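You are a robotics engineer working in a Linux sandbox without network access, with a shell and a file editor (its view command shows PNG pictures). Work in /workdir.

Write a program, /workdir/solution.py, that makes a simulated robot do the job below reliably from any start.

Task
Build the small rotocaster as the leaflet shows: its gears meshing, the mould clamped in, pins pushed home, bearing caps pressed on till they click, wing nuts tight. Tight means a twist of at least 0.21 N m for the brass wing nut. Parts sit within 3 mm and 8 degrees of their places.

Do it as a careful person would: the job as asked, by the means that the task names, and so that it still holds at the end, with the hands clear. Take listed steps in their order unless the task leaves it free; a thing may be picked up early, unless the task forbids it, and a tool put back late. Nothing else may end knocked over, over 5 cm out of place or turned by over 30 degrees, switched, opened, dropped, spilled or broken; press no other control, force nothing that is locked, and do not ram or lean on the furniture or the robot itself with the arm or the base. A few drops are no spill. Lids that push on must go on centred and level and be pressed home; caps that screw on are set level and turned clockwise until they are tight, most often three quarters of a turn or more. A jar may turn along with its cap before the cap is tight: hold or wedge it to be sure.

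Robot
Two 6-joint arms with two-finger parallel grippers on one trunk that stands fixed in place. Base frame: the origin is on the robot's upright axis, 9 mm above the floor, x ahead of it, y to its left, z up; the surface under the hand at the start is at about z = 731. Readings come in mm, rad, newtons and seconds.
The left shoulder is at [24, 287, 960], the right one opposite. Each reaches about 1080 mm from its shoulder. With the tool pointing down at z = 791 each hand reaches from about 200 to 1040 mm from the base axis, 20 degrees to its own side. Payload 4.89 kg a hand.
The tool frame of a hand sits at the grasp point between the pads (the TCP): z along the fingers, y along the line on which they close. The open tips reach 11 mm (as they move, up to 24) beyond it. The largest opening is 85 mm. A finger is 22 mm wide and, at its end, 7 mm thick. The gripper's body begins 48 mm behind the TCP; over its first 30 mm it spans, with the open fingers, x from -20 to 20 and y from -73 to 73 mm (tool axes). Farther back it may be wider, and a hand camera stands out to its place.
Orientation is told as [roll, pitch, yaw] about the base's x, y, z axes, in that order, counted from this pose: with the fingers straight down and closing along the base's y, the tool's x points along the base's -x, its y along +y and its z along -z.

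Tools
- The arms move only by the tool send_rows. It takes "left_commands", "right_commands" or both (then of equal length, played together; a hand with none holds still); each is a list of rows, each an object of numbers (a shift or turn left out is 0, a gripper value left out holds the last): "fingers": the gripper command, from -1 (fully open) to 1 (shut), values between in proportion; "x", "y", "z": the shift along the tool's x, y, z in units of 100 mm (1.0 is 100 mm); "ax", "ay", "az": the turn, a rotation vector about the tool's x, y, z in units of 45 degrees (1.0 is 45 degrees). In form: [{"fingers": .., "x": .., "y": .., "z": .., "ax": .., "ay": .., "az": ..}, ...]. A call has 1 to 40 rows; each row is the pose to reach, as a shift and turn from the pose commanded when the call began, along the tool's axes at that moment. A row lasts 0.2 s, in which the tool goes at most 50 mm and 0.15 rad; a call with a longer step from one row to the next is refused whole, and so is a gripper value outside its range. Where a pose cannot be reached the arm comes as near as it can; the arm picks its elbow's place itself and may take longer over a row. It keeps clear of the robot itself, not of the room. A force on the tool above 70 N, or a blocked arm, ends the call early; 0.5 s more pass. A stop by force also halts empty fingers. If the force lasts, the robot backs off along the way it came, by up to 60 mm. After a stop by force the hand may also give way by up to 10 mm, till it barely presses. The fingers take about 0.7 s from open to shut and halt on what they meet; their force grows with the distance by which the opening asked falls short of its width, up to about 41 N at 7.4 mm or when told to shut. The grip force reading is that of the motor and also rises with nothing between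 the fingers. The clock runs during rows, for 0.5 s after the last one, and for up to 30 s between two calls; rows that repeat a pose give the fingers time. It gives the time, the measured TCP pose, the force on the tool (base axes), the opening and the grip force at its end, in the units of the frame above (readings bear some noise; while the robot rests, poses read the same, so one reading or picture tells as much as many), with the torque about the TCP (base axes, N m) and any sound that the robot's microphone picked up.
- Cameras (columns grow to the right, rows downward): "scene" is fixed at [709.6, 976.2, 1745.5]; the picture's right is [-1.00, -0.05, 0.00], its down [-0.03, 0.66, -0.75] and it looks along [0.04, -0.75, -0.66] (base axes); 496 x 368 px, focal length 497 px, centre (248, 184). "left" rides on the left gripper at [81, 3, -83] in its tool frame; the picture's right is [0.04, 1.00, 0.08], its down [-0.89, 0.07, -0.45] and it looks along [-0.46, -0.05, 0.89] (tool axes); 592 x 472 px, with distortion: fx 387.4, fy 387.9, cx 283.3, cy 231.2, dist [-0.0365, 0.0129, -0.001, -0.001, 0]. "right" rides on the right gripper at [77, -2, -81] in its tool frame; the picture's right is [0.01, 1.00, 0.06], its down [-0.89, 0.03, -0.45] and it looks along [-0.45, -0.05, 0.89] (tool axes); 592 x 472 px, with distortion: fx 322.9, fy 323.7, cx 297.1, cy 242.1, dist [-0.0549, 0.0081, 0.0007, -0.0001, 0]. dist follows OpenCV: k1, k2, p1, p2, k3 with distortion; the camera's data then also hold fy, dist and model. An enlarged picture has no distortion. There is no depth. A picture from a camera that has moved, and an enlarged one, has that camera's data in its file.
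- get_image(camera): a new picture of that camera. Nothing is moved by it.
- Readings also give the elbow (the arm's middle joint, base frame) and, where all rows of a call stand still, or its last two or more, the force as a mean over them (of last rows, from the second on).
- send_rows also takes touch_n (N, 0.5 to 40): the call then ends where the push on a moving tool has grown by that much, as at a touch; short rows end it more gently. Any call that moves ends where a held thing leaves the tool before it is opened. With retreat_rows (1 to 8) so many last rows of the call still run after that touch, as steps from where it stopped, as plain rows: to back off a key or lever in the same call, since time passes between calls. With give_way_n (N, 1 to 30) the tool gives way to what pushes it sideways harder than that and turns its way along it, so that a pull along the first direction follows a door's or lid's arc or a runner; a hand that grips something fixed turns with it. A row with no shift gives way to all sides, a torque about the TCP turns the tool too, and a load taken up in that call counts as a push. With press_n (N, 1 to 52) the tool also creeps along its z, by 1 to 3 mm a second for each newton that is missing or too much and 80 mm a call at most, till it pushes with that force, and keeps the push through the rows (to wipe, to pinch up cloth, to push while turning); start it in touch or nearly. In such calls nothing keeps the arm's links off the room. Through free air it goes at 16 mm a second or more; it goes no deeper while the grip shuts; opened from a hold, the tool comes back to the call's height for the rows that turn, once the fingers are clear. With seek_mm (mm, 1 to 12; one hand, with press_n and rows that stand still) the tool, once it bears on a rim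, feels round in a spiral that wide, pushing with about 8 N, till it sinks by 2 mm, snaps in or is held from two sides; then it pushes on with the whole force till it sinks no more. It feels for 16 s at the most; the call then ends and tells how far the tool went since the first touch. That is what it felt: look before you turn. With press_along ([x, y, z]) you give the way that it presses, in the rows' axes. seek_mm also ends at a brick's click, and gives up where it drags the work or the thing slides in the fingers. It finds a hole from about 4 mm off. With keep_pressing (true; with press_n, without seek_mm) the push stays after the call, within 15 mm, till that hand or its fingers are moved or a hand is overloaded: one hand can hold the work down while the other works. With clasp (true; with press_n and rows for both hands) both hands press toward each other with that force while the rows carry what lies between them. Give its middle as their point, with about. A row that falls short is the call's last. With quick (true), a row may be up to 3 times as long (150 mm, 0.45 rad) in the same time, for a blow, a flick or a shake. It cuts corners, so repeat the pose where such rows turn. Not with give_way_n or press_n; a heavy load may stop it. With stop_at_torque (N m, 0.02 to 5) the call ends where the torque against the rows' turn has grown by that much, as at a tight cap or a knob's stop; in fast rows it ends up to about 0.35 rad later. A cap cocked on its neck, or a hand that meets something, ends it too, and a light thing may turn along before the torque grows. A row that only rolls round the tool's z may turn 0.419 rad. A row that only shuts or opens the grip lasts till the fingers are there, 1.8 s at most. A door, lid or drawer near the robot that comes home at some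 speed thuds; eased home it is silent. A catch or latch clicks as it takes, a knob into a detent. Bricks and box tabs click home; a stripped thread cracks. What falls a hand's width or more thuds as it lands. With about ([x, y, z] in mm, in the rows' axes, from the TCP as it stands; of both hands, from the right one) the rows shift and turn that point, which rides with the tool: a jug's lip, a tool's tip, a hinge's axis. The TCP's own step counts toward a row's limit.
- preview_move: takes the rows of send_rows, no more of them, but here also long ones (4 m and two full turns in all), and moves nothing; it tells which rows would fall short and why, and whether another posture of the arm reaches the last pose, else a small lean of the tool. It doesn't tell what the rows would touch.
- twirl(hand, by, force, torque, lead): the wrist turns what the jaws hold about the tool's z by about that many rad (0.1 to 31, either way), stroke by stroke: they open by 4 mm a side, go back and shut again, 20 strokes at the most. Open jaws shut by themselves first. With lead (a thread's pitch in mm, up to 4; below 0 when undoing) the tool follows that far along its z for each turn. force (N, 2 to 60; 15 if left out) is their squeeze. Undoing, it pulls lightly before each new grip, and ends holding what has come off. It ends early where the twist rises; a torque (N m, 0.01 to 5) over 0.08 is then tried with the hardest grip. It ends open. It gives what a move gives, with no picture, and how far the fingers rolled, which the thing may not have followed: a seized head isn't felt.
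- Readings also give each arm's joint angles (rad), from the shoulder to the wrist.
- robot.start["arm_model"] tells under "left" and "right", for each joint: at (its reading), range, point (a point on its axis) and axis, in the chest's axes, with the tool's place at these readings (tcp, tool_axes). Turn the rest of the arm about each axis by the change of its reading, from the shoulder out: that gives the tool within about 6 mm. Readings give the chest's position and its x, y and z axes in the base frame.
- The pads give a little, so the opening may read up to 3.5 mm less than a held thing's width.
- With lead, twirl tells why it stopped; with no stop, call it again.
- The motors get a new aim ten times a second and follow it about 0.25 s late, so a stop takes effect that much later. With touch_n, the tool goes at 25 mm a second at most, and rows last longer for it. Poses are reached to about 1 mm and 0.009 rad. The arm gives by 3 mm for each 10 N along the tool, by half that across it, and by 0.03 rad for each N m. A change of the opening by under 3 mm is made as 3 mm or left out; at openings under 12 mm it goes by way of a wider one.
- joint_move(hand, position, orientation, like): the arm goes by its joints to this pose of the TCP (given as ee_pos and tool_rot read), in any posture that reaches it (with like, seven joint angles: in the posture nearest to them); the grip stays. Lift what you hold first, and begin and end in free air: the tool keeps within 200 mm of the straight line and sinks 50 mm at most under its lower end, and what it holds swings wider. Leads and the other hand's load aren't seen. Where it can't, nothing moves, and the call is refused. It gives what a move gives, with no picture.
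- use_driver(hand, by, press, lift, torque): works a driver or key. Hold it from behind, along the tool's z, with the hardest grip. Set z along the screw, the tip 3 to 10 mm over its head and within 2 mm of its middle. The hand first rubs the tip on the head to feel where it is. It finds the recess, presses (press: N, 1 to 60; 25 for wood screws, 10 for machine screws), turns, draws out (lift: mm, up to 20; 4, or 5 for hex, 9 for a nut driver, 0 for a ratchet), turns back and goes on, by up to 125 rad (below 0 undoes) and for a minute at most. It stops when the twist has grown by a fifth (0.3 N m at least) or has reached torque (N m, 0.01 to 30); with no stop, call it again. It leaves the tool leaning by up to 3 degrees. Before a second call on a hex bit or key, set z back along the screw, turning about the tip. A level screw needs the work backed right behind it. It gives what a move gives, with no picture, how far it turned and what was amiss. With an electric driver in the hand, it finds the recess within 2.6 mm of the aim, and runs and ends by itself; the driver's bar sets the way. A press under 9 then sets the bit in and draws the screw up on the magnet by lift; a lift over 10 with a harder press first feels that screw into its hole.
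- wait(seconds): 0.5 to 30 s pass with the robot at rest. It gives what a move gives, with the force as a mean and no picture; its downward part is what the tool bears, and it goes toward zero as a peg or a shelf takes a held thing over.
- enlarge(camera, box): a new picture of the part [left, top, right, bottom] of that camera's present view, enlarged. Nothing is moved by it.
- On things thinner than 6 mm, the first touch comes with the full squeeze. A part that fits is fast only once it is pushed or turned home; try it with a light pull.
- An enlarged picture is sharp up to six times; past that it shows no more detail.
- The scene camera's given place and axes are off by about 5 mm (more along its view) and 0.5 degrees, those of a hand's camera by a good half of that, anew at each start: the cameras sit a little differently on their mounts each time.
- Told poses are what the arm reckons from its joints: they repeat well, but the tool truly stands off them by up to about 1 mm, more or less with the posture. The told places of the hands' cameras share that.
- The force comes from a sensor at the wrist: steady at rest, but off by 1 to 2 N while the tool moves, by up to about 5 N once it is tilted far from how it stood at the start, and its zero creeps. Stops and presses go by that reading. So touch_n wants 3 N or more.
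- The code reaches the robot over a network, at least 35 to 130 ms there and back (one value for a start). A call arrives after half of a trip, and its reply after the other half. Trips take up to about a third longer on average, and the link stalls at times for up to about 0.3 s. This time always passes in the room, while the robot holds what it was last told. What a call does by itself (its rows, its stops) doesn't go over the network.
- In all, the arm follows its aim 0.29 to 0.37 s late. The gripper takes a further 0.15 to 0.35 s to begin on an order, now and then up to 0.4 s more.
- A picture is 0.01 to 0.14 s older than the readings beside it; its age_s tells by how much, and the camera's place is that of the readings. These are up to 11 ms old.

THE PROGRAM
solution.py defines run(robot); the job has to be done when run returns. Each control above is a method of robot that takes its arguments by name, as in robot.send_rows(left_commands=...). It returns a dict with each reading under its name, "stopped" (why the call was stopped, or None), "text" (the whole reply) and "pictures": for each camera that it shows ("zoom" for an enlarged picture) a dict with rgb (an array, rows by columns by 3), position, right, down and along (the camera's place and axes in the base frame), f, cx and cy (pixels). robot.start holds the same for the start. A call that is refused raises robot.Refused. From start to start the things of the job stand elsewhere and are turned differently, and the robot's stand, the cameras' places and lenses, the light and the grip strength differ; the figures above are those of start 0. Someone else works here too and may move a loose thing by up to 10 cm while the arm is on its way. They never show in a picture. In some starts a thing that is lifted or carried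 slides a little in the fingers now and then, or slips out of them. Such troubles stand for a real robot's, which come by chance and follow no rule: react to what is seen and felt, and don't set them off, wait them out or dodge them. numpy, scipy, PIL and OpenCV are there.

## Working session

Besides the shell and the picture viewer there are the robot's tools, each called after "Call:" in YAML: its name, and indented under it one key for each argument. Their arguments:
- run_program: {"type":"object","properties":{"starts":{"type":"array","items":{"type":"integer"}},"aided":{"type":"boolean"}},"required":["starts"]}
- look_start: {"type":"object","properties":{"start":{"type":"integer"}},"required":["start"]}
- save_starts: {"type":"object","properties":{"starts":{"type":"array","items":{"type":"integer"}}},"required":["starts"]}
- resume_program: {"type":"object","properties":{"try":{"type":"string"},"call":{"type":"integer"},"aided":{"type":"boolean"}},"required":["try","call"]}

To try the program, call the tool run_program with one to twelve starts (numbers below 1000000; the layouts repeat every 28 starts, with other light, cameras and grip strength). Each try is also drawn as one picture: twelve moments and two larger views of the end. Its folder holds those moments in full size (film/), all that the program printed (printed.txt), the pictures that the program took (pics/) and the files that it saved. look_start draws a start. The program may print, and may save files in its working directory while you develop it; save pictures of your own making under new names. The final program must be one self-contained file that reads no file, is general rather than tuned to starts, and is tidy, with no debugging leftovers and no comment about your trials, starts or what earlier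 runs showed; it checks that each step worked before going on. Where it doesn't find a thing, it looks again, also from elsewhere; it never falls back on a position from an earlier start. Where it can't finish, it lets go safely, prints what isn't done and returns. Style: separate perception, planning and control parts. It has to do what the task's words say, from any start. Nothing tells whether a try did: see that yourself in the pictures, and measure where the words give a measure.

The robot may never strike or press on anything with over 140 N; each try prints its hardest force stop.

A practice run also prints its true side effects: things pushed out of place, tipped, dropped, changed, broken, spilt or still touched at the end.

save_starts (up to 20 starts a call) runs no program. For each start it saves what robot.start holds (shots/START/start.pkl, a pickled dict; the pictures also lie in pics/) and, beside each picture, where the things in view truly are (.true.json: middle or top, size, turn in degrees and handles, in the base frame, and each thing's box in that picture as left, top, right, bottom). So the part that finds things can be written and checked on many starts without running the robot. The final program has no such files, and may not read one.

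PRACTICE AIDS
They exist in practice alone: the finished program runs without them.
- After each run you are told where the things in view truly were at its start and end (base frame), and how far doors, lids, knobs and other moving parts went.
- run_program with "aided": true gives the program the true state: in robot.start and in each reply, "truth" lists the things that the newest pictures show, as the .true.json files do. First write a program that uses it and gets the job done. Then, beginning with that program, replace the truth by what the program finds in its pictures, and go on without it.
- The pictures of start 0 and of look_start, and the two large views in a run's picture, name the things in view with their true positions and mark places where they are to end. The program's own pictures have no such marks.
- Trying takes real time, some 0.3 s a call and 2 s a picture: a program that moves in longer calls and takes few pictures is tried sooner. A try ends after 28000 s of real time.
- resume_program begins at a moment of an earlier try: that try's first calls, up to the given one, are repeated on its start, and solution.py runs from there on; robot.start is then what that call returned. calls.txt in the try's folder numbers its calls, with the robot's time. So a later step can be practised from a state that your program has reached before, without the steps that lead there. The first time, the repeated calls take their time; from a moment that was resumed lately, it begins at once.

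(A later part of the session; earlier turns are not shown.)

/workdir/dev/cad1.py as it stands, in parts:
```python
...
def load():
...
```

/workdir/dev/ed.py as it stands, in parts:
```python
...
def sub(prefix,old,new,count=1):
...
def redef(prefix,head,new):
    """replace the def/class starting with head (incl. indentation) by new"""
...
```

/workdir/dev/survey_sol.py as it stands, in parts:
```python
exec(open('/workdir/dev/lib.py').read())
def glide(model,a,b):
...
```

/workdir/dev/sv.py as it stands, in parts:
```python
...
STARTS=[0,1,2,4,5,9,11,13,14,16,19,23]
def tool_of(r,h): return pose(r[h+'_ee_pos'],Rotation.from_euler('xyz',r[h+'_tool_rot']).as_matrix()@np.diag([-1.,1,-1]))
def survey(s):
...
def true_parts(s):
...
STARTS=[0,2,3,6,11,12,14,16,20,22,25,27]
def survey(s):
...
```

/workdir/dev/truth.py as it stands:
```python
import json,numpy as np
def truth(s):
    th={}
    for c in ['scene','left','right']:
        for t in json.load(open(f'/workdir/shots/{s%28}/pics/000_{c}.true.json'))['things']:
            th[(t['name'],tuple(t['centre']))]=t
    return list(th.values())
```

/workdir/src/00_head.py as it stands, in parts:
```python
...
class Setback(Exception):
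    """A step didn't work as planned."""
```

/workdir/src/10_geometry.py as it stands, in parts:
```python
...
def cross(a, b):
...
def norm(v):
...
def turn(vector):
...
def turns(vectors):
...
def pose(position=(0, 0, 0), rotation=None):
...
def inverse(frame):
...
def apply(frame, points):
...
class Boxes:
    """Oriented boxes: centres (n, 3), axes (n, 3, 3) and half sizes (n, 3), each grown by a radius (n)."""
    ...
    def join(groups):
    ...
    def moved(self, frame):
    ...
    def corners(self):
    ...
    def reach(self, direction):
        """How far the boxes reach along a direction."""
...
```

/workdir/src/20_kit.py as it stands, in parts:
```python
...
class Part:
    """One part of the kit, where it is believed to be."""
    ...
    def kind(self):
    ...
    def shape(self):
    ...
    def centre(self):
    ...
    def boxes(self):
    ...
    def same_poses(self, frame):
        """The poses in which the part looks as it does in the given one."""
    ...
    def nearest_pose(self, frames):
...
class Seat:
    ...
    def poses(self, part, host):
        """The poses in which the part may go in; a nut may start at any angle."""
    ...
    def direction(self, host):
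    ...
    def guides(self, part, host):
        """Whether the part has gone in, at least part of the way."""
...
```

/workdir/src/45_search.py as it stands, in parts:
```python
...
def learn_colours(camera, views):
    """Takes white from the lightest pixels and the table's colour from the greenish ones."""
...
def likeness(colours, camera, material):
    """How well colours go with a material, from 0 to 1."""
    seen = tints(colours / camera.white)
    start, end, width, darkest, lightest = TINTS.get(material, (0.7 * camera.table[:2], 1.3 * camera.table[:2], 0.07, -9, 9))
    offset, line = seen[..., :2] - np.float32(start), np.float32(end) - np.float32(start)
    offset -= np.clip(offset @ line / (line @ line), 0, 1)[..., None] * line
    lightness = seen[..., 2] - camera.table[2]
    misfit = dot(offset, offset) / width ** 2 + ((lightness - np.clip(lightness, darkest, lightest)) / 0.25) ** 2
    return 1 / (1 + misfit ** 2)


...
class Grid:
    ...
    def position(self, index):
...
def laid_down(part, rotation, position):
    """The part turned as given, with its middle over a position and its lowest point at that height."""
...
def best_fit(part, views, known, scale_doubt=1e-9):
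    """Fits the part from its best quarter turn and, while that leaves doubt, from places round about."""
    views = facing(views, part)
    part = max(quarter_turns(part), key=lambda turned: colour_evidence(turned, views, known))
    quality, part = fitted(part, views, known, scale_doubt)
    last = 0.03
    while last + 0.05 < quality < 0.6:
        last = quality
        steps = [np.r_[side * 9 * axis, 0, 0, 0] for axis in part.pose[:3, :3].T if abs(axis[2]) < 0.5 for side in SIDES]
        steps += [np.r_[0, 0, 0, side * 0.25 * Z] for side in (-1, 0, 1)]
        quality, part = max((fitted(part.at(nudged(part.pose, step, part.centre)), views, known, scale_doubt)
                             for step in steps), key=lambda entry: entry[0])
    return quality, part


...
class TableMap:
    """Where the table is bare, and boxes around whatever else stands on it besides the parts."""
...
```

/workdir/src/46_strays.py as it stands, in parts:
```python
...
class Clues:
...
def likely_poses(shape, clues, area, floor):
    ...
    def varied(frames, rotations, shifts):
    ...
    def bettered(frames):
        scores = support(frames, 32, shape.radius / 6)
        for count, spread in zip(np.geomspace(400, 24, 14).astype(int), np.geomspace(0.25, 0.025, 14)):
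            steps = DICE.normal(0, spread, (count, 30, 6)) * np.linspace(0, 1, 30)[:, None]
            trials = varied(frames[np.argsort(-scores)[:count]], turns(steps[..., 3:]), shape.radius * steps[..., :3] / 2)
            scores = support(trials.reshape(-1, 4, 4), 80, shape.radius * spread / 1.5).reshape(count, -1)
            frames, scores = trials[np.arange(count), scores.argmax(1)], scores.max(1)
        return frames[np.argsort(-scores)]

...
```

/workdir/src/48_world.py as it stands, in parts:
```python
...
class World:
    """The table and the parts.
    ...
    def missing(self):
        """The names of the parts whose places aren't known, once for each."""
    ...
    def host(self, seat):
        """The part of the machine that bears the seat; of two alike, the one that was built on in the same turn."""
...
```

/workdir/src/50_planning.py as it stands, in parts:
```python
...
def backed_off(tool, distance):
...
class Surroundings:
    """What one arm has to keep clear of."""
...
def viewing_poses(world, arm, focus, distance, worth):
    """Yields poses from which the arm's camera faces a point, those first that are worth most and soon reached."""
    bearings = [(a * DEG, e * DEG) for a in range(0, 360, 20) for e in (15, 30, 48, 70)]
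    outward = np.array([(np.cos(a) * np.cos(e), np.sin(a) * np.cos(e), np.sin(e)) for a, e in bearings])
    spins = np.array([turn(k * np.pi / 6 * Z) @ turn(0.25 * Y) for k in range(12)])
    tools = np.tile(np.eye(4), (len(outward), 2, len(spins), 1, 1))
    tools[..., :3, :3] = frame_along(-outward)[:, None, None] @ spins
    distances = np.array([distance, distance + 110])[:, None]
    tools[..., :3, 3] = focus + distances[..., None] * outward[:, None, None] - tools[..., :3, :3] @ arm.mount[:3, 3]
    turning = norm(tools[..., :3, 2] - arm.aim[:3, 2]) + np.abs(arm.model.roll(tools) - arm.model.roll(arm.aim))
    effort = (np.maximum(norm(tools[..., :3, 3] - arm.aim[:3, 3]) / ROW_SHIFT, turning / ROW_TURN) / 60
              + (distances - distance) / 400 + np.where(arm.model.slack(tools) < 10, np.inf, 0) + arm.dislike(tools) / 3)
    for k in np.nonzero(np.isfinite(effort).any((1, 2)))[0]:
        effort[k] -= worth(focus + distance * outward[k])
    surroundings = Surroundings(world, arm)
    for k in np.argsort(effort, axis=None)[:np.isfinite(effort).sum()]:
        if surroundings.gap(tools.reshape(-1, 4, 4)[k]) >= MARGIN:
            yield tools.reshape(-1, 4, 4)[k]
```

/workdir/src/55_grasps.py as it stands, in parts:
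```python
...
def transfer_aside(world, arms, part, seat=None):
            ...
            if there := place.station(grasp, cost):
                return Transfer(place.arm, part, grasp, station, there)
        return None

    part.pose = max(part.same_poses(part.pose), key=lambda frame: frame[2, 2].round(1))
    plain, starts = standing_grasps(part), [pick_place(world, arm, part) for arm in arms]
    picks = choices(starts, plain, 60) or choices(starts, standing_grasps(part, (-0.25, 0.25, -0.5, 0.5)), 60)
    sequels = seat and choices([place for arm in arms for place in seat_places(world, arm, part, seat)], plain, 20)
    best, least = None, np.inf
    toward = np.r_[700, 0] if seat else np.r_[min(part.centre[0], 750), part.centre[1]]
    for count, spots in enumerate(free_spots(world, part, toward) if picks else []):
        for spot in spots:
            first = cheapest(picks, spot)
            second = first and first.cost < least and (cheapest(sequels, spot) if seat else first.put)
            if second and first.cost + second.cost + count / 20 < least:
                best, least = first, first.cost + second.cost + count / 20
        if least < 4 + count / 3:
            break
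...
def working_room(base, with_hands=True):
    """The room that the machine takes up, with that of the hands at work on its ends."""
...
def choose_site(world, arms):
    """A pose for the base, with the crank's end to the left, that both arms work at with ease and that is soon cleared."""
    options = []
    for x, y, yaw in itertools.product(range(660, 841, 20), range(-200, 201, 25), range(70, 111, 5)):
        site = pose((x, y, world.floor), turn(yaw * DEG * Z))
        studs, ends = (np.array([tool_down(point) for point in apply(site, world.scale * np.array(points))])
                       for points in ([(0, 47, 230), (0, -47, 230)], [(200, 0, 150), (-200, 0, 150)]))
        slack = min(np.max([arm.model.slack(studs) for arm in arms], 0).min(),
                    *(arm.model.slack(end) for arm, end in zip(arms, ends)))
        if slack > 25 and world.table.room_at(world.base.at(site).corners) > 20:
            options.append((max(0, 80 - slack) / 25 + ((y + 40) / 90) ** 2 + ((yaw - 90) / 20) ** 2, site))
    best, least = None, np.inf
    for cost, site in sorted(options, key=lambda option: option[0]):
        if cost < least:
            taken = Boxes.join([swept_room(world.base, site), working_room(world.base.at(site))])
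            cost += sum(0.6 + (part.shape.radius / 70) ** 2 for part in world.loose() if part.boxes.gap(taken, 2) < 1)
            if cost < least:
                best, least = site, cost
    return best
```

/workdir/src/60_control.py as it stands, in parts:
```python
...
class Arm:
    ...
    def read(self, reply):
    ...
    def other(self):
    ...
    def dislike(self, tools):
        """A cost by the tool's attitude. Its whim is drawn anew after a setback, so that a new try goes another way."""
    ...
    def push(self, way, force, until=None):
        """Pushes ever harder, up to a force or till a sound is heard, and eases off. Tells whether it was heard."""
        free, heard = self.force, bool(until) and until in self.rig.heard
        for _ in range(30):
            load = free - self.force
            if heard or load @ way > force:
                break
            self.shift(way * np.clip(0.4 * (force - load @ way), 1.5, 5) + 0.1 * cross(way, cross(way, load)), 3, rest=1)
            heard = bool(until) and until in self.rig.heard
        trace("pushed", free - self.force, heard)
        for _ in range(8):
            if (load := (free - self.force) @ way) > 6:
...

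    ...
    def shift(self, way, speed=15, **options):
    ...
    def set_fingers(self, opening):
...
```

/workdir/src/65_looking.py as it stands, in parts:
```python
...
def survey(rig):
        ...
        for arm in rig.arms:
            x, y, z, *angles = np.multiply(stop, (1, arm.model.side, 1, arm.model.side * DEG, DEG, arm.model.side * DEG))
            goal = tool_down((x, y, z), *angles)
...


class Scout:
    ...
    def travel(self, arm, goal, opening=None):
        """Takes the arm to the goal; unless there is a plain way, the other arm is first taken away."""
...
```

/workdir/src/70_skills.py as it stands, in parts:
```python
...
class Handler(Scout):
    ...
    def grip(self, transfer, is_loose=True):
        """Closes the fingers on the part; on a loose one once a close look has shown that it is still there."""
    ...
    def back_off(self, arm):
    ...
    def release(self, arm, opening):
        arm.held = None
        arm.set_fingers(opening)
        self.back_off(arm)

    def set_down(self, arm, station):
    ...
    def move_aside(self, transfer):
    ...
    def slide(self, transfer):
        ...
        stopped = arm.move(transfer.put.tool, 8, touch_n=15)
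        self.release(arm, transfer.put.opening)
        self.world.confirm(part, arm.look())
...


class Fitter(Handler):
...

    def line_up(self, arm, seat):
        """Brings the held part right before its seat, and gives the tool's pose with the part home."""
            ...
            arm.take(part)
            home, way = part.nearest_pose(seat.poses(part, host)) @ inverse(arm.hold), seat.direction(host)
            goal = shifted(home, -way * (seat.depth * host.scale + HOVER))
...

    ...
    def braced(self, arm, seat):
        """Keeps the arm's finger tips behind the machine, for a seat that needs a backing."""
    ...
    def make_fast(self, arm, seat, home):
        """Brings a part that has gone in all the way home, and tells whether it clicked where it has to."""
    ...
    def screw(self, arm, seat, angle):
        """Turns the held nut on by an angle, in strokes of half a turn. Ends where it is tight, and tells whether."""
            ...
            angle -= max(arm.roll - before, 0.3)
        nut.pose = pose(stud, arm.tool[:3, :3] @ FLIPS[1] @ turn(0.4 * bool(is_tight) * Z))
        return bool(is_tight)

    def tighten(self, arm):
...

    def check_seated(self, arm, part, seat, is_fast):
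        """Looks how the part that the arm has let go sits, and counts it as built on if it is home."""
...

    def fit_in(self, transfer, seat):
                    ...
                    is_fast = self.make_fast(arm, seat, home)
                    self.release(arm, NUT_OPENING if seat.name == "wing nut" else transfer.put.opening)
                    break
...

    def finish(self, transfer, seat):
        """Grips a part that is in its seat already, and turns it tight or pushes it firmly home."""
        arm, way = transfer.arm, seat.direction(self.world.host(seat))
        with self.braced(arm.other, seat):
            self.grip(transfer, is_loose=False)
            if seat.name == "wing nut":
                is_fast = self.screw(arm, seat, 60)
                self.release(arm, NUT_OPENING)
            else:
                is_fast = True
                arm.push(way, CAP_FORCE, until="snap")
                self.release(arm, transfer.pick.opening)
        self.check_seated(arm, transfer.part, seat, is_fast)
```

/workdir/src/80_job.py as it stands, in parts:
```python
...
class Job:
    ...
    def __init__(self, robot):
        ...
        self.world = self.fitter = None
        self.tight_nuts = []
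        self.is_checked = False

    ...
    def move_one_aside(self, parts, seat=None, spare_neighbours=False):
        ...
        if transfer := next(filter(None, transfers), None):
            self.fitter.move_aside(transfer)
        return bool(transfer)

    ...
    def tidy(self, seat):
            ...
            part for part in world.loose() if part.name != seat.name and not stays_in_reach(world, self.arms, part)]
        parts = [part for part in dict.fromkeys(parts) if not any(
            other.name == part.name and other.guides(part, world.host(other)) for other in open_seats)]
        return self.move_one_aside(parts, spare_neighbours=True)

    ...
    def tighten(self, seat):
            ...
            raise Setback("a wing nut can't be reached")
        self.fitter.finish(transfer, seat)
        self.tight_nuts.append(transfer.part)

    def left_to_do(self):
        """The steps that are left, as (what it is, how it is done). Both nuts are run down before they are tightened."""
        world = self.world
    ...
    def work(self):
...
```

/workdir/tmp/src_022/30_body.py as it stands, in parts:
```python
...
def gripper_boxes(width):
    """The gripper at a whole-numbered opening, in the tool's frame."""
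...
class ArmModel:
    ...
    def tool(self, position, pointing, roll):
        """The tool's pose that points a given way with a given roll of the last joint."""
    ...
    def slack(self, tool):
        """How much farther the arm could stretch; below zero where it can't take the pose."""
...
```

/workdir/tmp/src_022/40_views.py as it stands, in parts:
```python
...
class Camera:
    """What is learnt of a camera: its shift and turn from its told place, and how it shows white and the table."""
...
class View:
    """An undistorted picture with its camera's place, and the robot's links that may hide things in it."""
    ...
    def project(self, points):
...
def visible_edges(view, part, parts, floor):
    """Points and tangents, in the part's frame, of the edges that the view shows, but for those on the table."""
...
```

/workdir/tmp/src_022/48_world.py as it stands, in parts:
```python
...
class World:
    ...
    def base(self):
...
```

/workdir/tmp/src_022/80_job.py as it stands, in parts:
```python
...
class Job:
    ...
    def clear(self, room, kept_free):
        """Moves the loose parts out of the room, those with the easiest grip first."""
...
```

```bash
cd /workdir; cat > dev/lib.py <<'E'
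import glob,pickle,sys,time,os,json,traceback
sys.path.insert(0,'/workdir/dev')
for _f in sorted(glob.glob(os.environ.get('SRC','/workdir/src')+'/*.py')): exec(compile(open(_f).read(),_f,'exec'))
from mont import montage
from truth import truth
np.set_printoptions(suppress=True,linewidth=160,precision=2)
cv2.setNumThreads(1)
T0=time.time()
class Counted:
    """robot wrapper that counts calls"""
    n=0;t=0;stop=99;live=False;text='';log=None;setbacks=[];hook=None;quiet=False
    def __init__(s,r): s.r=r;s.start=r.start;s.Refused=r.Refused;Counted.live=True;Counted.log=open('log.txt','w')
    def __getattr__(s,k):
        if k.startswith('_'): raise AttributeError(k)
        def f(**a):
            if Counted.hook: Counted.hook(k,a)
            o=getattr(s.r,k)(**a);Counted.n+=1;Counted.t=o.get('t',Counted.t);Counted.text=o['text'];return o
        return f
    def __reduce__(s): return (int,())
class Halt(BaseException): pass
def overlay(v,parts):
    im=v.rgb[...,::-1].copy()
    for p in parts:
        P,_=visible_edges(v,p,parts,min(-q.boxes.reach(-Z) for q in parts))
        for u in v.project(apply(p.pose,P)): cv2.circle(im,tuple((u*16).astype(int).tolist()),12,(255,0,255),-1,cv2.LINE_AA,4)
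    return im
def say(*a):
    if not Counted.quiet: print(f'[{Counted.n}]',*[round(float(x),2) if isinstance(x,(float,np.floating)) else x for x in a],flush=True,file=Counted.log or sys.stdout)
def trace(*a):
    a=list(a)
    if a[0]=='reply':
        if not (a[2] or a[1] and 'as was asked' not in a[1] and 'torque' not in a[1]): return
        a=[(a[1] or '')[:90],a[2].split('\n')[0]]
    if a[0]=='dump':
        if Counted.live: pickle.dump(a[1:],open(f'd{Counted.n:04d}.pkl','wb'))
        return
    if a[0]=='route':
        _,w,arm,goal,opening,route=a
        if route: return
        s=Surroundings(w,arm);a=['no route',arm.hand,s.gap(arm.aim,opening),s.gap(goal,opening),goal[:3,3]]
    if a[0]=='seek': a=['seek',' '.join(l for l in a[1].split('\n') if not l.startswith(('left_','right_','chest','t:')))[:300]]
    if a[0]=='setback': Counted.setbacks.append(f'{Counted.n}:{a[1]}'[:60]);a=['SETBACK',a[1]]
    if a[0]=='checkpoint':
        j=a[1];k=len(j.world.built) if j.world else -1;Counted.job=j
        if Counted.live: pickle.dump((j,Counted.n),open(f'ck{Counted.n:04d}.pkl','wb'))
        say(f'== built {k} t {Counted.t:.0f} real {time.time()-T0:.0f}',*(j.world.missing() if j.world else []))
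        if k>=Counted.stop: raise Halt
        return
    for i,x in enumerate(a):
        if isinstance(x,list) and x and isinstance(x[0],View):
            if Counted.live:
                n=f'v{Counted.n:04d}';cv2.imwrite(n+'.jpg',np.hstack([cv2.resize(overlay(v,a[i+1]),(640,510),interpolation=cv2.INTER_AREA) for v in x]))
            a[i:]=[]
            break
    say(*a)
def dev_run(robot,resume=None,stop=99):
    global Job
    Counted.stop=stop;robot=Counted(robot);Real=Job
    if resume:
        job,Counted.n=pickle.load(open(resume,'rb'));job.rig.robot=robot
        def Job(r):
            globals()['Job']=Real;return job
    try: run(robot)
    except Halt: pass
    except Exception:
        say(traceback.format_exc());print('CRASH',traceback.format_exc()[-400:])
    print(f'calls {Counted.n} t {Counted.t:.0f} real {time.time()-T0:.0f} setbacks {len(Counted.setbacks)}')
E
cat > dev/sol.sh <<'E'
#!/bin/bash
# usage: sol.sh [stop] [runs/NNN_startX/ckNNNN.pkl] ; freezes a copy of src so that editing can go on
R=None; [ -n "$2" ] && R="'/workdir/$2'"
cat > /workdir/solution.py <<F
import sys
sys.path.insert(0,'/workdir/dev')
import lib
$3
def run(robot): lib.dev_run(robot,$R,${1:-99})
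F
E
cat > dev/build.py <<'E'
# concatenates src into solution.py without the traces
import ast,glob,sys
text='\n\n\n'.join(open(f).read().strip('\n') for f in sorted(glob.glob('/workdir/src/*.py')))+'\n'
drop=set()
for n in ast.walk(ast.parse(text)):
    if isinstance(n,ast.Expr) and isinstance(n.value,ast.Call) and getattr(n.value.func,'id','')=='trace': drop|=set(range(n.lineno-1,n.end_lineno))
L=[l for i,l in enumerate(text.split('\n')) if i not in drop];text='\n'.join(L)
compile(text,'solution.py','exec');assert 'trace("' not in text
for i,l in enumerate(L):
    if len(l)>120: print('long',len(l),l.strip()[:70])
T=ast.parse(text);used={n.id for n in ast.walk(T) if isinstance(n,ast.Name) and isinstance(n.ctx,ast.Load)}|{n.attr for n in ast.walk(T) if isinstance(n,ast.Attribute) and isinstance(n.ctx,ast.Load)}
for n in ast.walk(T):
    if isinstance(n,(ast.FunctionDef,ast.ClassDef)) and n.name not in used and n.name not in('run','__init__'): print('unused',n.name)
    if isinstance(n,ast.alias) and (n.asname or n.name) not in used: print('unused import',n.name)
    if isinstance(n,(ast.FunctionDef,ast.Module)):
        N=[m for m in ast.walk(n) if isinstance(m,ast.Name)];U={m.id for m in N if isinstance(m.ctx,ast.Load)}
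        for m in N:
            if isinstance(m.ctx,ast.Store) and m.id not in U and m.id!='_': print('unused name',m.id,m.lineno)
open(sys.argv[1] if len(sys.argv)>1 else '/workdir/solution.py','w').write(text);print(len(L),'lines')
E
cat > tmp/e.py <<'E'
import sys;sys.path.insert(0,'/workdir/dev')
from ed import *
redef('70','    def finish(','''
    def finish(self, transfer, seat):
        """Grips a part that has gone part of the way into its seat, and brings it home."""
        arm = transfer.arm
        self.travel(arm, backed_off(transfer.pick.tool, APPROACH), transfer.pick.opening)
        with self.braced(arm.other, seat):
            self.grip(transfer, is_loose=False)
            self.make_fast(arm, seat, self.home(arm, seat))
            self.release(arm, transfer.pick.opening)
        self.check_seated(arm, transfer.part, seat)

    def turn_tight(self, transfer, seat):
        """Grips a nut that has been run down, and turns it till it is tight."""
        self.grip(transfer, is_loose=False)
        is_tight = self.screw(transfer.arm, seat, 40)
        self.release(transfer.arm, NUT_OPENING)
        self.check_seated(transfer.arm, transfer.part, seat, is_tight)
''')
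sub('70','def check_seated(self, arm, part, seat, is_fast):','def check_seated(self, arm, part, seat, is_fast=True):')
sub('70','''    def line_up(self''','''    def home(self, arm, seat):
        """The tool's pose with the held part home."""
        return arm.held.nearest_pose(seat.poses(arm.held, self.world.host(seat))) @ inverse(arm.hold)

    def line_up(self''')
sub('70','home, way = part.nearest_pose(seat.poses(part, host)) @ inverse(arm.hold), seat.direction(host)','home, way = self.home(arm, seat), seat.direction(host)')
sub('70','''        nut.pose = pose(stud, arm.tool[:3, :3] @ FLIPS[1] @ turn(0.4 * bool(is_tight) * Z))
''','''        nut.pose = pose(stud, arm.tool[:3, :3] @ FLIPS[1] @ turn(0.4 * bool(is_tight) * Z))
        arm.set_fingers(NUT_OPENING)
''')
sub('70','''self.release(arm, NUT_OPENING if seat.name == "wing nut" else transfer.put.opening)''','self.release(arm, transfer.put.opening)')
sub('70','''        arm.held = None
        arm.set_fingers(opening)
        self.back_off(arm)''','''        arm.held = None
        if arm.width < opening - 1:
            arm.set_fingers(opening)
        self.back_off(arm)''')
sub('55','''    best, least = None, np.inf
    for cost, site in sorted''','''    best, least = world.base.pose, np.inf
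    for cost, site in sorted''')
sub('80','''        parts = [part for part in dict.fromkeys(parts) if not any(
            other.name == part.name and other.guides(part, world.host(other)) for other in open_seats)]''','''        parts = [part for part in dict.fromkeys(parts) if self.moved.count(part.name) < 3 * part.kind.count and not any(
            other.name == part.name and other.guides(part, world.host(other)) for other in open_seats)]''')
sub('80','''            self.fitter.move_aside(transfer)''','''            self.moved.append(transfer.part.name)
            self.fitter.move_aside(transfer)''')
sub('80','self.tight_nuts = []','self.moved, self.tight_nuts = [], []')
E
python3 tmp/e.py; python3 dev/build.py tmp/sol.py; cat dev/sv.py; ls tmp/*.pkl runs/*/views.pkl
```

```text
long 125 start, end, width, darkest, lightest = TINTS.get(material, (0.7 * came
long 121 steps = [np.r_[side * 9 * axis, 0, 0, 0] for axis in part.pose[:3, :3]
long 122 trials = varied(frames[np.argsort(-scores)[:count]], turns(steps[..., 
long 121 + (distances - distance) / 400 + np.where(arm.model.slack(tools) < 10,
long 123 """A pose for the base, with the crank's end to the left, that both ar
long 121 self.shift(way * np.clip(0.4 * (force - load @ way), 1.5, 5) + 0.1 * c
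long 121 x, y, z, *angles = np.multiply(stop, (1, arm.model.side, 1, arm.model.
long 121 """The steps that are left, as (what it is, how it is done). Both nuts
unused name centre 173
unused name is_rod 178
unused name is_rough 179
unused name alike 341
unused name backing 491
unused name widths 1636
unused name is_pick 1715
unused name shown 1395
unused name shown 1400
unused __getitem__
unused turn_tight
2648 lines
from lib import *
NAME={'caster base':'base','caster upright':'upright','locking pin':'pin','loading rest':'rest','outer frame':'outer frame','inner frame':'inner frame','trial mould':'mould','clamp bar':'clamp bar','caster crank':'crank','long bearing cap':'long cap','short bearing cap':'short cap','brass wing nut':'wing nut'}
STARTS=[0,1,2,4,5,9,11,13,14,16,19,23]
def tool_of(r,h): return pose(r[h+'_ee_pos'],Rotation.from_euler('xyz',r[h+'_tool_rot']).as_matrix()@np.diag([-1.,1,-1]))
def survey(s):
    S=pickle.load(open(glob.glob(f'/workdir/runs/*_start{s}/survey.pkl')[-1],'rb'));M={h:Camera() for h in HANDS}
    V=[View(p,M[p['hand']],Boxes.join([gripper_boxes(85).moved(tool_of(p['read'],h)) for h in HANDS])) for p in S]
    for v,p in zip(V,S): v.hand=p['hand']
    return V,M
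def true_parts(s):
    T=truth(s);sc=[t['size'][0]/340 for t in T if t['name']=='caster base'][0];P=[]
    for t in T:
        if t['name'] not in NAME: continue
        p=Part(NAME[t['name']],sc,np.eye(4));R=turn(Z*t['yaw']*DEG);p.pose=pose(t['centre']-R@p.shape.centre,R);P.append(p)
    return P
def draw(v,parts,others=None,floor=None,r=10,up=1):
    im=cv2.resize(v.rgb[...,::-1],None,fx=up,fy=up,interpolation=cv2.INTER_CUBIC)
    for p in parts:
        P,_=visible_edges(v,p,others or parts,floor)
        for u in (v.project(apply(p.pose,P))+.5)*up-.5: cv2.circle(im,tuple((u*16).astype(int).tolist()),r,(255,0,255),-1,cv2.LINE_AA,4)
    return im
STARTS=[0,2,3,6,11,12,14,16,20,22,25,27]
def survey(s):
    S=pickle.load(open(sorted(glob.glob(f'/workdir/runs/*_start{s}/views.pkl'))[-1],'rb'));M={h:Camera() for h in HANDS};V=[]
    for d in S:
        v=View.__new__(View);v.__dict__.update(d);v.camera=M[v.hand];v.screens=Boxes(**v.screens);V.append(v)
    return V,M
runs/010_start0/views.pkl
runs/010_start11/views.pkl
runs/010_start12/views.pkl
runs/010_start14/views.pkl
runs/010_start16/views.pkl
runs/010_start2/views.pkl
runs/010_start20/views.pkl
runs/010_start22/views.pkl
runs/010_start25/views.pkl
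runs/010_start27/views.pkl
runs/010_start3/views.pkl
runs/010_start6/views.pkl
tmp/cad.pkl
tmp/col.pkl
tmp/mount7.pkl
tmp/world0.pkl
tmp/world11.pkl
tmp/world12.pkl
tmp/world14.pkl
tmp/world16.pkl
tmp/world2.pkl
tmp/world20.pkl
tmp/world22.pkl
tmp/world25.pkl
tmp/world27.pkl
tmp/world3.pkl
tmp/world6.pkl
```

```bash
cd /workdir; cat > tmp/e.py <<'E'
import sys;sys.path.insert(0,'/workdir/dev')
from ed import *
sub('80','''        self.fitter.finish(transfer, seat)
        self.tight''','''        self.fitter.turn_tight(transfer, seat)
        self.tight''')
sub('45','''    start, end, width, darkest, lightest = TINTS.get(material, (0.7 * camera.table[:2], 1.3 * camera.table[:2], 0.07, -9, 9))''','''    table = (0.7 * camera.table[:2], 1.3 * camera.table[:2], 0.07, -9, 9)
    start, end, width, darkest, lightest = TINTS.get(material, table)''')
sub('45','''[np.r_[side * 9 * axis, 0, 0, 0] for axis in part.pose[:3, :3].T if abs(axis[2]) < 0.5 for side in SIDES]''','''[np.r_[mm * axis, 0, 0, 0] for axis in part.pose[:3, :3].T if abs(axis[2]) < 0.5 for mm in (9, -9)]''')
sub('46','''            trials = varied(frames[np.argsort(-scores)[:count]], turns(steps[..., 3:]), shape.radius * steps[..., :3] / 2)''','''            frames = frames[np.argsort(-scores)[:count]]
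            trials = varied(frames, turns(steps[..., 3:]), shape.radius * steps[..., :3] / 2)''')
sub('50','''              + (distances - distance) / 400 + np.where(arm.model.slack(tools) < 10, np.inf, 0) + arm.dislike(tools) / 3)''','''              + (distances - distance) / 400 + arm.dislike(tools) / 3)
    effort[arm.model.slack(tools) < 10] = np.inf''')
sub('55','''A pose for the base, with the crank's end to the left, that both arms work at with ease and that is soon cleared.''','''A pose for the base, the crank's end to the left, that both arms work at with ease and is soon cleared.''')
sub('60','''            self.shift(way * np.clip(0.4 * (force - load @ way), 1.5, 5) + 0.1 * cross(way, cross(way, load)), 3, rest=1)''','''            give = 0.1 * cross(way, cross(way, load))
            self.shift(way * np.clip(0.4 * (force - load @ way), 1.5, 5) + give, 3, rest=1)''')
sub('65','''            x, y, z, *angles = np.multiply(stop, (1, arm.model.side, 1, arm.model.side * DEG, DEG, arm.model.side * DEG))''','''            side = arm.model.side
            x, y, z, *angles = np.multiply(stop, (1, side, 1, side * DEG, DEG, side * DEG))''')
sub('80','''The steps that are left, as (what it is, how it is done). Both nuts are run down before they are tightened.''','''The steps that are left, as (what it is, how it is done). Both nuts are run down, then tightened.''')
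E
python3 tmp/e.py; python3 dev/build.py tmp/sol.py | grep -v "unused name"
cat > dev/det1.py <<'E'
import lib
from sv import *
for s in (list(map(int,sys.argv[1:])) or STARTS):
    t0=time.time();V,M=survey(s);T=true_parts(s);w=World(list(M.values()),V)
    e=[min([norm(p.centre-t.centre) for p in w.parts if p.name==t.name] or [999]) for t in T]
    print(s,w.missing(),T[np.argmax(e)].name,round(max(e),1),round(w.scale,4),round(time.time()-t0),flush=True)
    pickle.dump((w,M),open(f'../tmp/world{s}.pkl','wb'))
E
cat > dev/plan1.py <<'E'
# offline dry run of the job's planning, with a stand-in for the fitter
import lib
from sv import *
class R: pass
def world_of(s):
    if os.path.exists(f'../tmp/world{s}.pkl'): return pickle.load(open(f'../tmp/world{s}.pkl','rb'))[0]
    S=glob.glob(f'/workdir/runs/008_start{s}/survey.pkl')
    if not S: return None
    w=World.__new__(World);w.parts=true_parts(s)
    O=pickle.load(open('../tmp/col.pkl','rb'))[s];w.parts=[Part(n,w.parts[0].scale,p) for n,_,p in O[1]];w.floor=np.median([-p.boxes.reach(-Z) for p in w.parts])
    for p in w.parts: p.pose=laid_down(p,turn(np.arctan2(p.pose[1,0],p.pose[0,0])*Z),np.r_[p.centre[:2],w.floor]).pose
    M={h:Camera(O[2][h]) for h in HANDS};V=[View(p,M[p['hand']],Boxes.join([gripper_boxes(85).moved(tool_of(p['read'],h)) for h in HANDS])) for p in pickle.load(open(S[0],'rb'))]
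    for c in M.values(): learn_colours(c,V)
    w.table=TableMap(WORK_AREA,w.floor,V,w.parts);w.base=[p for p in w.parts if p.name=='base'][0];w.built={};w.last_places=[]
    w.base.pose=max(w.base.same_poses(w.base.pose),key=lambda f:f[1,0]);return w
def d(t): return f'{t.arm.hand[0]}{t.cost:.1f}/{np.arccos(-t.pick.tool[2,2]*.99999)/DEG:.0f}'+('s' if t.grasp.skews else '')
class Fake:
    def __init__(s,w): s.w=w;s.txt=''
    def free_hands(s): pass
    def search_last_places(s): pass
    def search_all_over(s,n): s.txt+=f' MISSING {n}';s.w.parts.append(laid_down(Part(n,s.w.scale,np.eye(4)),np.eye(3),np.r_[650,400+60*len(s.w.parts)%200,s.w.floor]))
    def move_aside(s,t): s.txt+=f' [{t.part.name[:5]} {d(t)}'+(' over' if t.put.cost==0 else '')+']';t.part.pose=t.put.frame
    def slide(s,t): s.txt+=' drag '+d(t);t.part.pose=t.put.frame
    def fit_in(s,t,seat): s.txt+=f' {seat.name[:2]}:{d(t)}' if t.cost>3.5 else ' '+t.arm.hand[0];t.part.pose=t.put.frame;s.w.built[seat]=t.part
    def turn_tight(s,t,seat): s.txt+=' T'+d(t)
def dry(j,tag):
    t0=time.time();w=j.world;j.fitter=f=Fake(w);j.check=lambda:setattr(j,'is_checked',True);Counted.quiet=True;Counted.setbacks.clear()
    try: j.work()
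    except Setback as e: f.txt+=f' FAIL {e}'
    print(tag,w.site[:2,3],f'{np.arctan2(w.site[1,0],w.site[0,0])/DEG:.0f}',f.txt,len(Counted.setbacks),'sb',round(time.time()-t0),'s',flush=True)
if __name__=='__main__':
  for s in sys.argv[1:]:
    if not s.isdigit():
        j=pickle.load(open(sorted(glob.glob(f'../runs/{s}/ck*.pkl'))[1],'rb'))[0];j.world.site=choose_site(j.world,j.arms);dry(j,s);continue
    s=int(s);w=world_of(s)
    if not w: continue
    r=R();r.start=pickle.load(open(f'../shots/{s}/start.pkl','rb'));j=Job(r);j.world=w;w.site=choose_site(w,j.arms);dry(j,s)
E
cd dev; export OMP_NUM_THREADS=1 OPENBLAS_NUM_THREADS=1; (python3 det1.py 0 2 3 6 11 12; python3 plan1.py 0 2 3 6 11 12 1 4 5 ) > ../tmp/a.txt 2>&1 & (python3 det1.py 14 16 20 22 25 27; python3 plan1.py 14 16 20 22 25 27 9 13 19 23) > ../tmp/b.txt 2>&1; wait; cat ../tmp/a.txt ../tmp/b.txt
```

```text
unused __getitem__
2653 lines
Still running in the background as job /tmp/bash_jobs.1000/e7776fa7ca89 (pid 4901).
```

```bash
cd /workdir; cat tmp/a.txt tmp/b.txt
```

```text
0 [] short cap 1.3 0.9755 25
2 [] pin 2.0 0.9775 26
3 [] long cap 1.3 0.9624 28
6 [] upright 0.9 1.0352 32
11 [] upright 1.6 0.9692 23
12 [] rest 1.8 1.0357 24
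0 [ 740. -100.] 85  [wing  r2.1/10] [short l0.9/0] [short r0.9/0] [long  r1.3/0] [pin r0.9/0] [pin l0.9/0] drag r0.0/0 [rest r9.0/30s] r r l [pin r1.3/10] r r r l l r r r l r r r l Tl1.8/0 Tr1.8/0 l 0 sb 8 s
14 [] rest 1.0 1.0448 30
16 [] short cap 1.5 0.93 32
20 [] long cap 2.1 1.0468 26
22 [] short cap 1.3 0.9401 26
25 [] pin 2.9 0.9395 27
27 [] short cap 1.3 0.9887 24
14 [740. -50.] 95  [wing  l1.5/0] [long  l2.8/10] [long  l2.2/10] [pin l1.1/10] [pin l0.6/0] [clamp r1.8/10] [uprig r0.1/10] drag l0.0/0 [rest r4.7/20s] r r l [pin l1.0/10] pi:r4.8/40 r r l l l r l r r r l l Tr1.8/0 Tr1.8/0 l 0 sb 10 s
16 [780. -75.] 90  [long  l0.9/0] [long  l0.9/0] [pin l0.9/0] [clamp r1.7/10] [uprig r0.5/20] drag r0.5/20 [pin r1.4/10] r r l r r r l l r r r r r r [wing  l3.5/20] r l Tr1.7/0 Tr1.8/0 l 0 sb 15 s
20 [ 760. -100.] 95  [wing  r2.9/20] [wing  l1.6/0] [long  l0.8/0] [pin l1.0/0] [pin l2.1/20] [clamp r1.3/0] [uprig r1.0/10] drag r0.5/20 [mould r4.1/30 over] [mould l6.3/50] r r l [pin l1.8/10 over] [pin l0.5/0 over] [pin l0.5/0 over] [pin l0.5/0 over] [pin l0.5/0 over] [pin l0.5/0 over] [pin l0.5/0 over] [pin l0.5/0 over] [pin l0.5/0 over] [pin l0.5/0 over] [pin l0.5/0 over] [pin l0.5/0 over] [pin l0.5/0 over] [pin l0.5/0 over] [pin l0.5/0 over] [pin l0.5/0 over] [pin l0.5/0 over] [pin l0.5/0 over] [pin l0.5/0 over] [pin l0.5/0 over] [pin l0.5/0 over] [pin l0.5/0 over] [pin l0.5/0 over] [pin l0.5/0 over] [pin l0.5/0 over] [pin l0.5/0 over] [pin l0.5/0 over] [pin l0.5/0 over] [pin l0.5/0 over] [pin l0.5/0 over] [pin l0.5/0 over] [pin l0.5/0 over] [pin l0.5/0 over] [pin l0.5/0 over] [pin l0.5/0 over] [pin l0.5/0 over] [pin l0.5/0 over] [pin l0.5/0 over] [pin l0.5/0 over] [pin l0.5/0 over] [pin l0.5/0 over] [pin l0.5/0 over] [pin l0.5/0 over] [pin l0.5/0 over] [pin l0.5/0 over] [pin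 l0.5/0 over] [pin l0.5/0 over] [pin l0.5/0 over] [pin l0.5/0 over] [pin l0.5/0 over] [pin l0.5/0 over] [pin l0.5/0 over] [pin l0.5/0 over] [pin l0.5/0 over] [pin l0.5/0 over] [pin l0.5/0 over] [pin l0.5/0 over] [pin l0.5/0 over] [pin l0.5/0 over] [pin l0.5/0 over] [pin l0.5/0 over] [pin l0.5/0 over] [pin l0.5/0 over] [pin l0.5/0 over] [pin l0.5/0 over] [pin l0.5/0 over] [pin l0.5/0 over] [pin l0.5/0 over] [pin l0.5/0 over] [pin l0.5/0 over] [pin l0.5/0 over] [pin l0.5/0 over] [pin l0.5/0 over] [pin l0.5/0 over] [pin l0.5/0 over] [pin l0.5/0 over] [pin l0.5/0 over] [pin l0.5/0 over] [pin l0.5/0 over] [pin l0.5/0 over] [pin l0.5/0 over] [pin l0.5/0 over] [pin l0.5/0 over] [pin l0.5/0 over] [pin l0.5/0 over] [pin l0.5/0 over] [pin l0.5/0 over] [pin l0.5/0 over] [pin l0.5/0 over] [pin l0.5/0 over] [pin l0.5/0 over] [pin l0.5/0 over] [pin l0.5/0 over] [pin l0.5/0 over] [pin l0.5/0 over] [pin l0.5/0 over] [pin l0.5/0 over] [pin l0.5/0 over] [pin l0.5/0 over] [pin l0.5/0 over] [pin l0.5/0 over] [pin l0.5/0 over] [pin l0.5/0 over] [pin l0.5/0 over] [pin l0.5/0 over] [pin l0.5/0 over] [pin l0.5/0 over] FAIL the work got no further 0 sb 167 s
22 [ 780. -100.] 85  [wing  l2.7/10] [long  r1.4/10] [uprig r0.5/0] drag l0.0/0 [clamp r1.3/0] [short l1.4/10] r r l FAIL there is no grip that takes the pin to its seat 9 sb 10 s
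25 [ 800. -200.] 100  [wing  r1.6/0] [short l1.2/0] drag r0.0/0 [uprig r0.0/0] [clamp r1.8/10] r r l r r r [wing  r6.1/10s] r r r r r r r r r r Tr1.8/0 Tr1.8/0 l 0 sb 7 s
27 [800.  75.] 95  [wing  l2.0/10] [short r0.8/0] [long  l0.9/0] drag l0.0/0 [long  r2.4/0] r r l FAIL there is no grip that takes the pin to its seat 9 sb 26 s
9 [820. 150.] 80  [short l1.3/10] [long  l1.6/10] [uprig r0.7/20] drag l0.0/0 [pin l1.4/10] [clamp l3.6/30] l r l pi:r4.1/30 r r l l l l l l r l MISSING wing nut l MISSING wing nut l Tl1.8/0 Tl2.5/0 l 0 sb 6 s
13 [780. -75.] 85  [short r1.3/10] [short l2.0/20] [long  r1.5/10] drag r0.0/0 [pin l1.6/10] [long  l1.0/0] r r l r r r l l r r r l r r MISSING wing nut [wing  l2.8/20] r MISSING wing nut l Tl1.8/0 Tr1.8/0 l 0 sb 12 s
19 [760. -50.] 80  [short l0.8/0] [clamp r1.2/0] [rest r0.2/0] FAIL the inner frame is in the way and can't be moved 9 sb 18 s
23 [760. 150.] 80  [long  l0.9/0] [clamp r1.3/0] [mould r0.0/0] FAIL the inner frame is in the way and can't be moved 9 sb 18 s
```

```bash
cd /workdir; cat tmp/a.txt | cut -c1-400 | tail -n +8; ps aux | grep plan1 | head -3; kill -- -$(cat /tmp/bash_jobs.1000/e7776fa7ca89/pid)
```

```text
agent     5059  0.0  0.0   4320  2668 ?        S    17:02   0:00 grep plan1
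```

```bash
cd /workdir/dev; cat > top.py <<'E'
from lib import *
COL={'base':(150,200,220),'rest':(0,140,255),'pin':(0,0,255),'long cap':(255,80,0),'short cap':(0,255,255),'wing nut':(0,160,200),'mould':(255,255,255),'crank':(40,40,40)}
def top(w,k=0.5):
    im=np.zeros((int(800*k),int(2000*k),3),np.uint8);px=lambda P:np.int32(np.stack([(1000-P[...,1])*k,(1300-P[...,0])*k],-1))
    g=w.table.grid;I=np.argwhere(w.table.room>0)
    for p in px(g.position(I)): cv2.circle(im,tuple(p.tolist()),2,(60,110,60),-1)
    for s in w.table.strangers: cv2.polylines(im,[cv2.convexHull(px(Boxes.of([s]).corners[0]))],True,(160,160,160))
    for c in working_room(w.base.at(w.site)).corners: cv2.polylines(im,[cv2.convexHull(px(c))],True,(120,0,120))
    for p in w.parts:
        for c in p.boxes.corners: cv2.fillConvexPoly(im,cv2.convexHull(px(c)),COL.get(p.name,(90,150,200)));cv2.polylines(im,[cv2.convexHull(px(c))],True,(0,0,0))
    return im
E
python3 - <<'E'
from ed import *
sub('/workdir/dev/plan1.py','''    def move_aside(s,t): s.txt''','''    def move_aside(s,t):
        if s.txt.count('over')>2: raise Setback('over')
        s.txt''')
sub('/workdir/dev/plan1.py','''f.txt+=f' FAIL {e}\'''','''f.txt+=f' FAIL {e}';j.fitter=j.check=j.rig.robot=None;pickle.dump(j,open(f'../tmp/fail{tag}.pkl','wb'))''')
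sub('/workdir/dev/plan1.py','class R: pass','class R: pass\nlib.MOST_SETBACKS_IN_A_ROW=0')
E
export OMP_NUM_THREADS=1 OPENBLAS_NUM_THREADS=1; timeout 400 python3 plan1.py 2 3 6 11 12 1 4 5 > ../tmp/a.txt 2>&1 & timeout 400 python3 plan1.py 20 22 27 19 23 > ../tmp/b.txt 2>&1; wait; cat ../tmp/a.txt
python3 - <<'E'
from top import *
F=sorted(glob.glob('../tmp/fail*.pkl'));print(F)
I=[top(pickle.load(open(f,'rb')).world)[80:,100:900] for f in F];I+=[I[0]*0]*(len(I)%2)
cv2.imwrite('../tmp/a.png',np.vstack([np.hstack(I[i:i+2]) for i in range(0,len(I),2)]))
E
```

```text
2 [720.  25.] 95  [wing  l1.6/0] [wing  l1.6/0] [short r2.8/20] [long  r1.7/10] [pin l1.0/0] [pin l1.0/0] [clamp r1.3/0] drag l0.0/0 [rest r8.3/30s] r r l [pin l0.8/0 over] [pin l0.8/0 over] [pin l0.8/0 over] FAIL over 1 sb 22 s
3 [760.   0.] 85  [short l0.9/0] [long  r2.3/10] [long  l0.9/0] [pin r1.0/0] [pin l1.0/0] [clamp r1.3/0] drag r0.0/0 r r l r r r l l r r l l r r l [wing  r2.0/10] r Tl1.7/0 Tr2.6/0 l 0 sb 6 s
6 [760.   0.] 70  [wing  l2.3/10] [wing  r2.0/10] [short r1.0/0] [pin l0.6/0] [clamp r1.7/10] [uprig r0.1/10] drag l0.0/0 [rest r5.3/30s] r r l [pin l0.5/0 over] [pin l0.5/0 over] [pin l0.5/0 over] FAIL over 1 sb 21 s
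11 [740.  50.] 90  [short l2.1/20] [long  l0.8/0] [long  r1.2/0] [clamp r1.4/0] [uprig r0.8/20] [uprig r0.0/0] drag l0.0/0 [rest r5.2/30s] [pin l4.3/40] r r l [pin r2.3/0] r r r l l r r l r r r l l Tl1.8/0 Tl1.8/0 l 0 sb 13 s
12 [700. -50.] 85  [wing  r2.5/10] [short r1.4/10] [long  l0.8/0] [long  l0.8/0] [pin l0.5/0] [pin r1.1/0] [clamp r2.4/20] drag r0.0/0 r r l r r r l l l r l r r r r l Tl1.8/0 Tr1.8/0 l 0 sb 7 s
1 [740.  25.] 100  [long  l0.9/0] [long  l0.8/0] [pin l0.9/0] [clamp r2.4/20] drag r0.0/0 [short r1.4/10] r r l r r r l l l l r l r r MISSING wing nut l MISSING wing nut l Tr1.8/0 Tl1.8/0 l 0 sb 5 s
4 [ 780. -150.] 95  [long  r2.3/20] [long  r1.6/10] [pin l1.0/0] drag r0.0/0 [clamp r1.7/10] r r l r r r l r r r r l r r MISSING wing nut [wing  l1.5/0] r MISSING wing nut [wing  l1.5/0] r Tr1.8/0 Tr1.8/0 l 0 sb 18 s
5 [780. -50.] 90  [clamp l1.3/0] drag r0.1/10 [pin l0.9/0] [short l3.9/30] r r l r r [short r1.3/0] r l l r r r r r l MISSING wing nut [wing  l2.8/20] r MISSING wing nut l Tl1.8/0 Tr2.3/0 l 0 sb 19 s
['../tmp/fail19.pkl', '../tmp/fail2.pkl', '../tmp/fail20.pkl', '../tmp/fail22.pkl', '../tmp/fail23.pkl', '../tmp/fail27.pkl', '../tmp/fail6.pkl']
```

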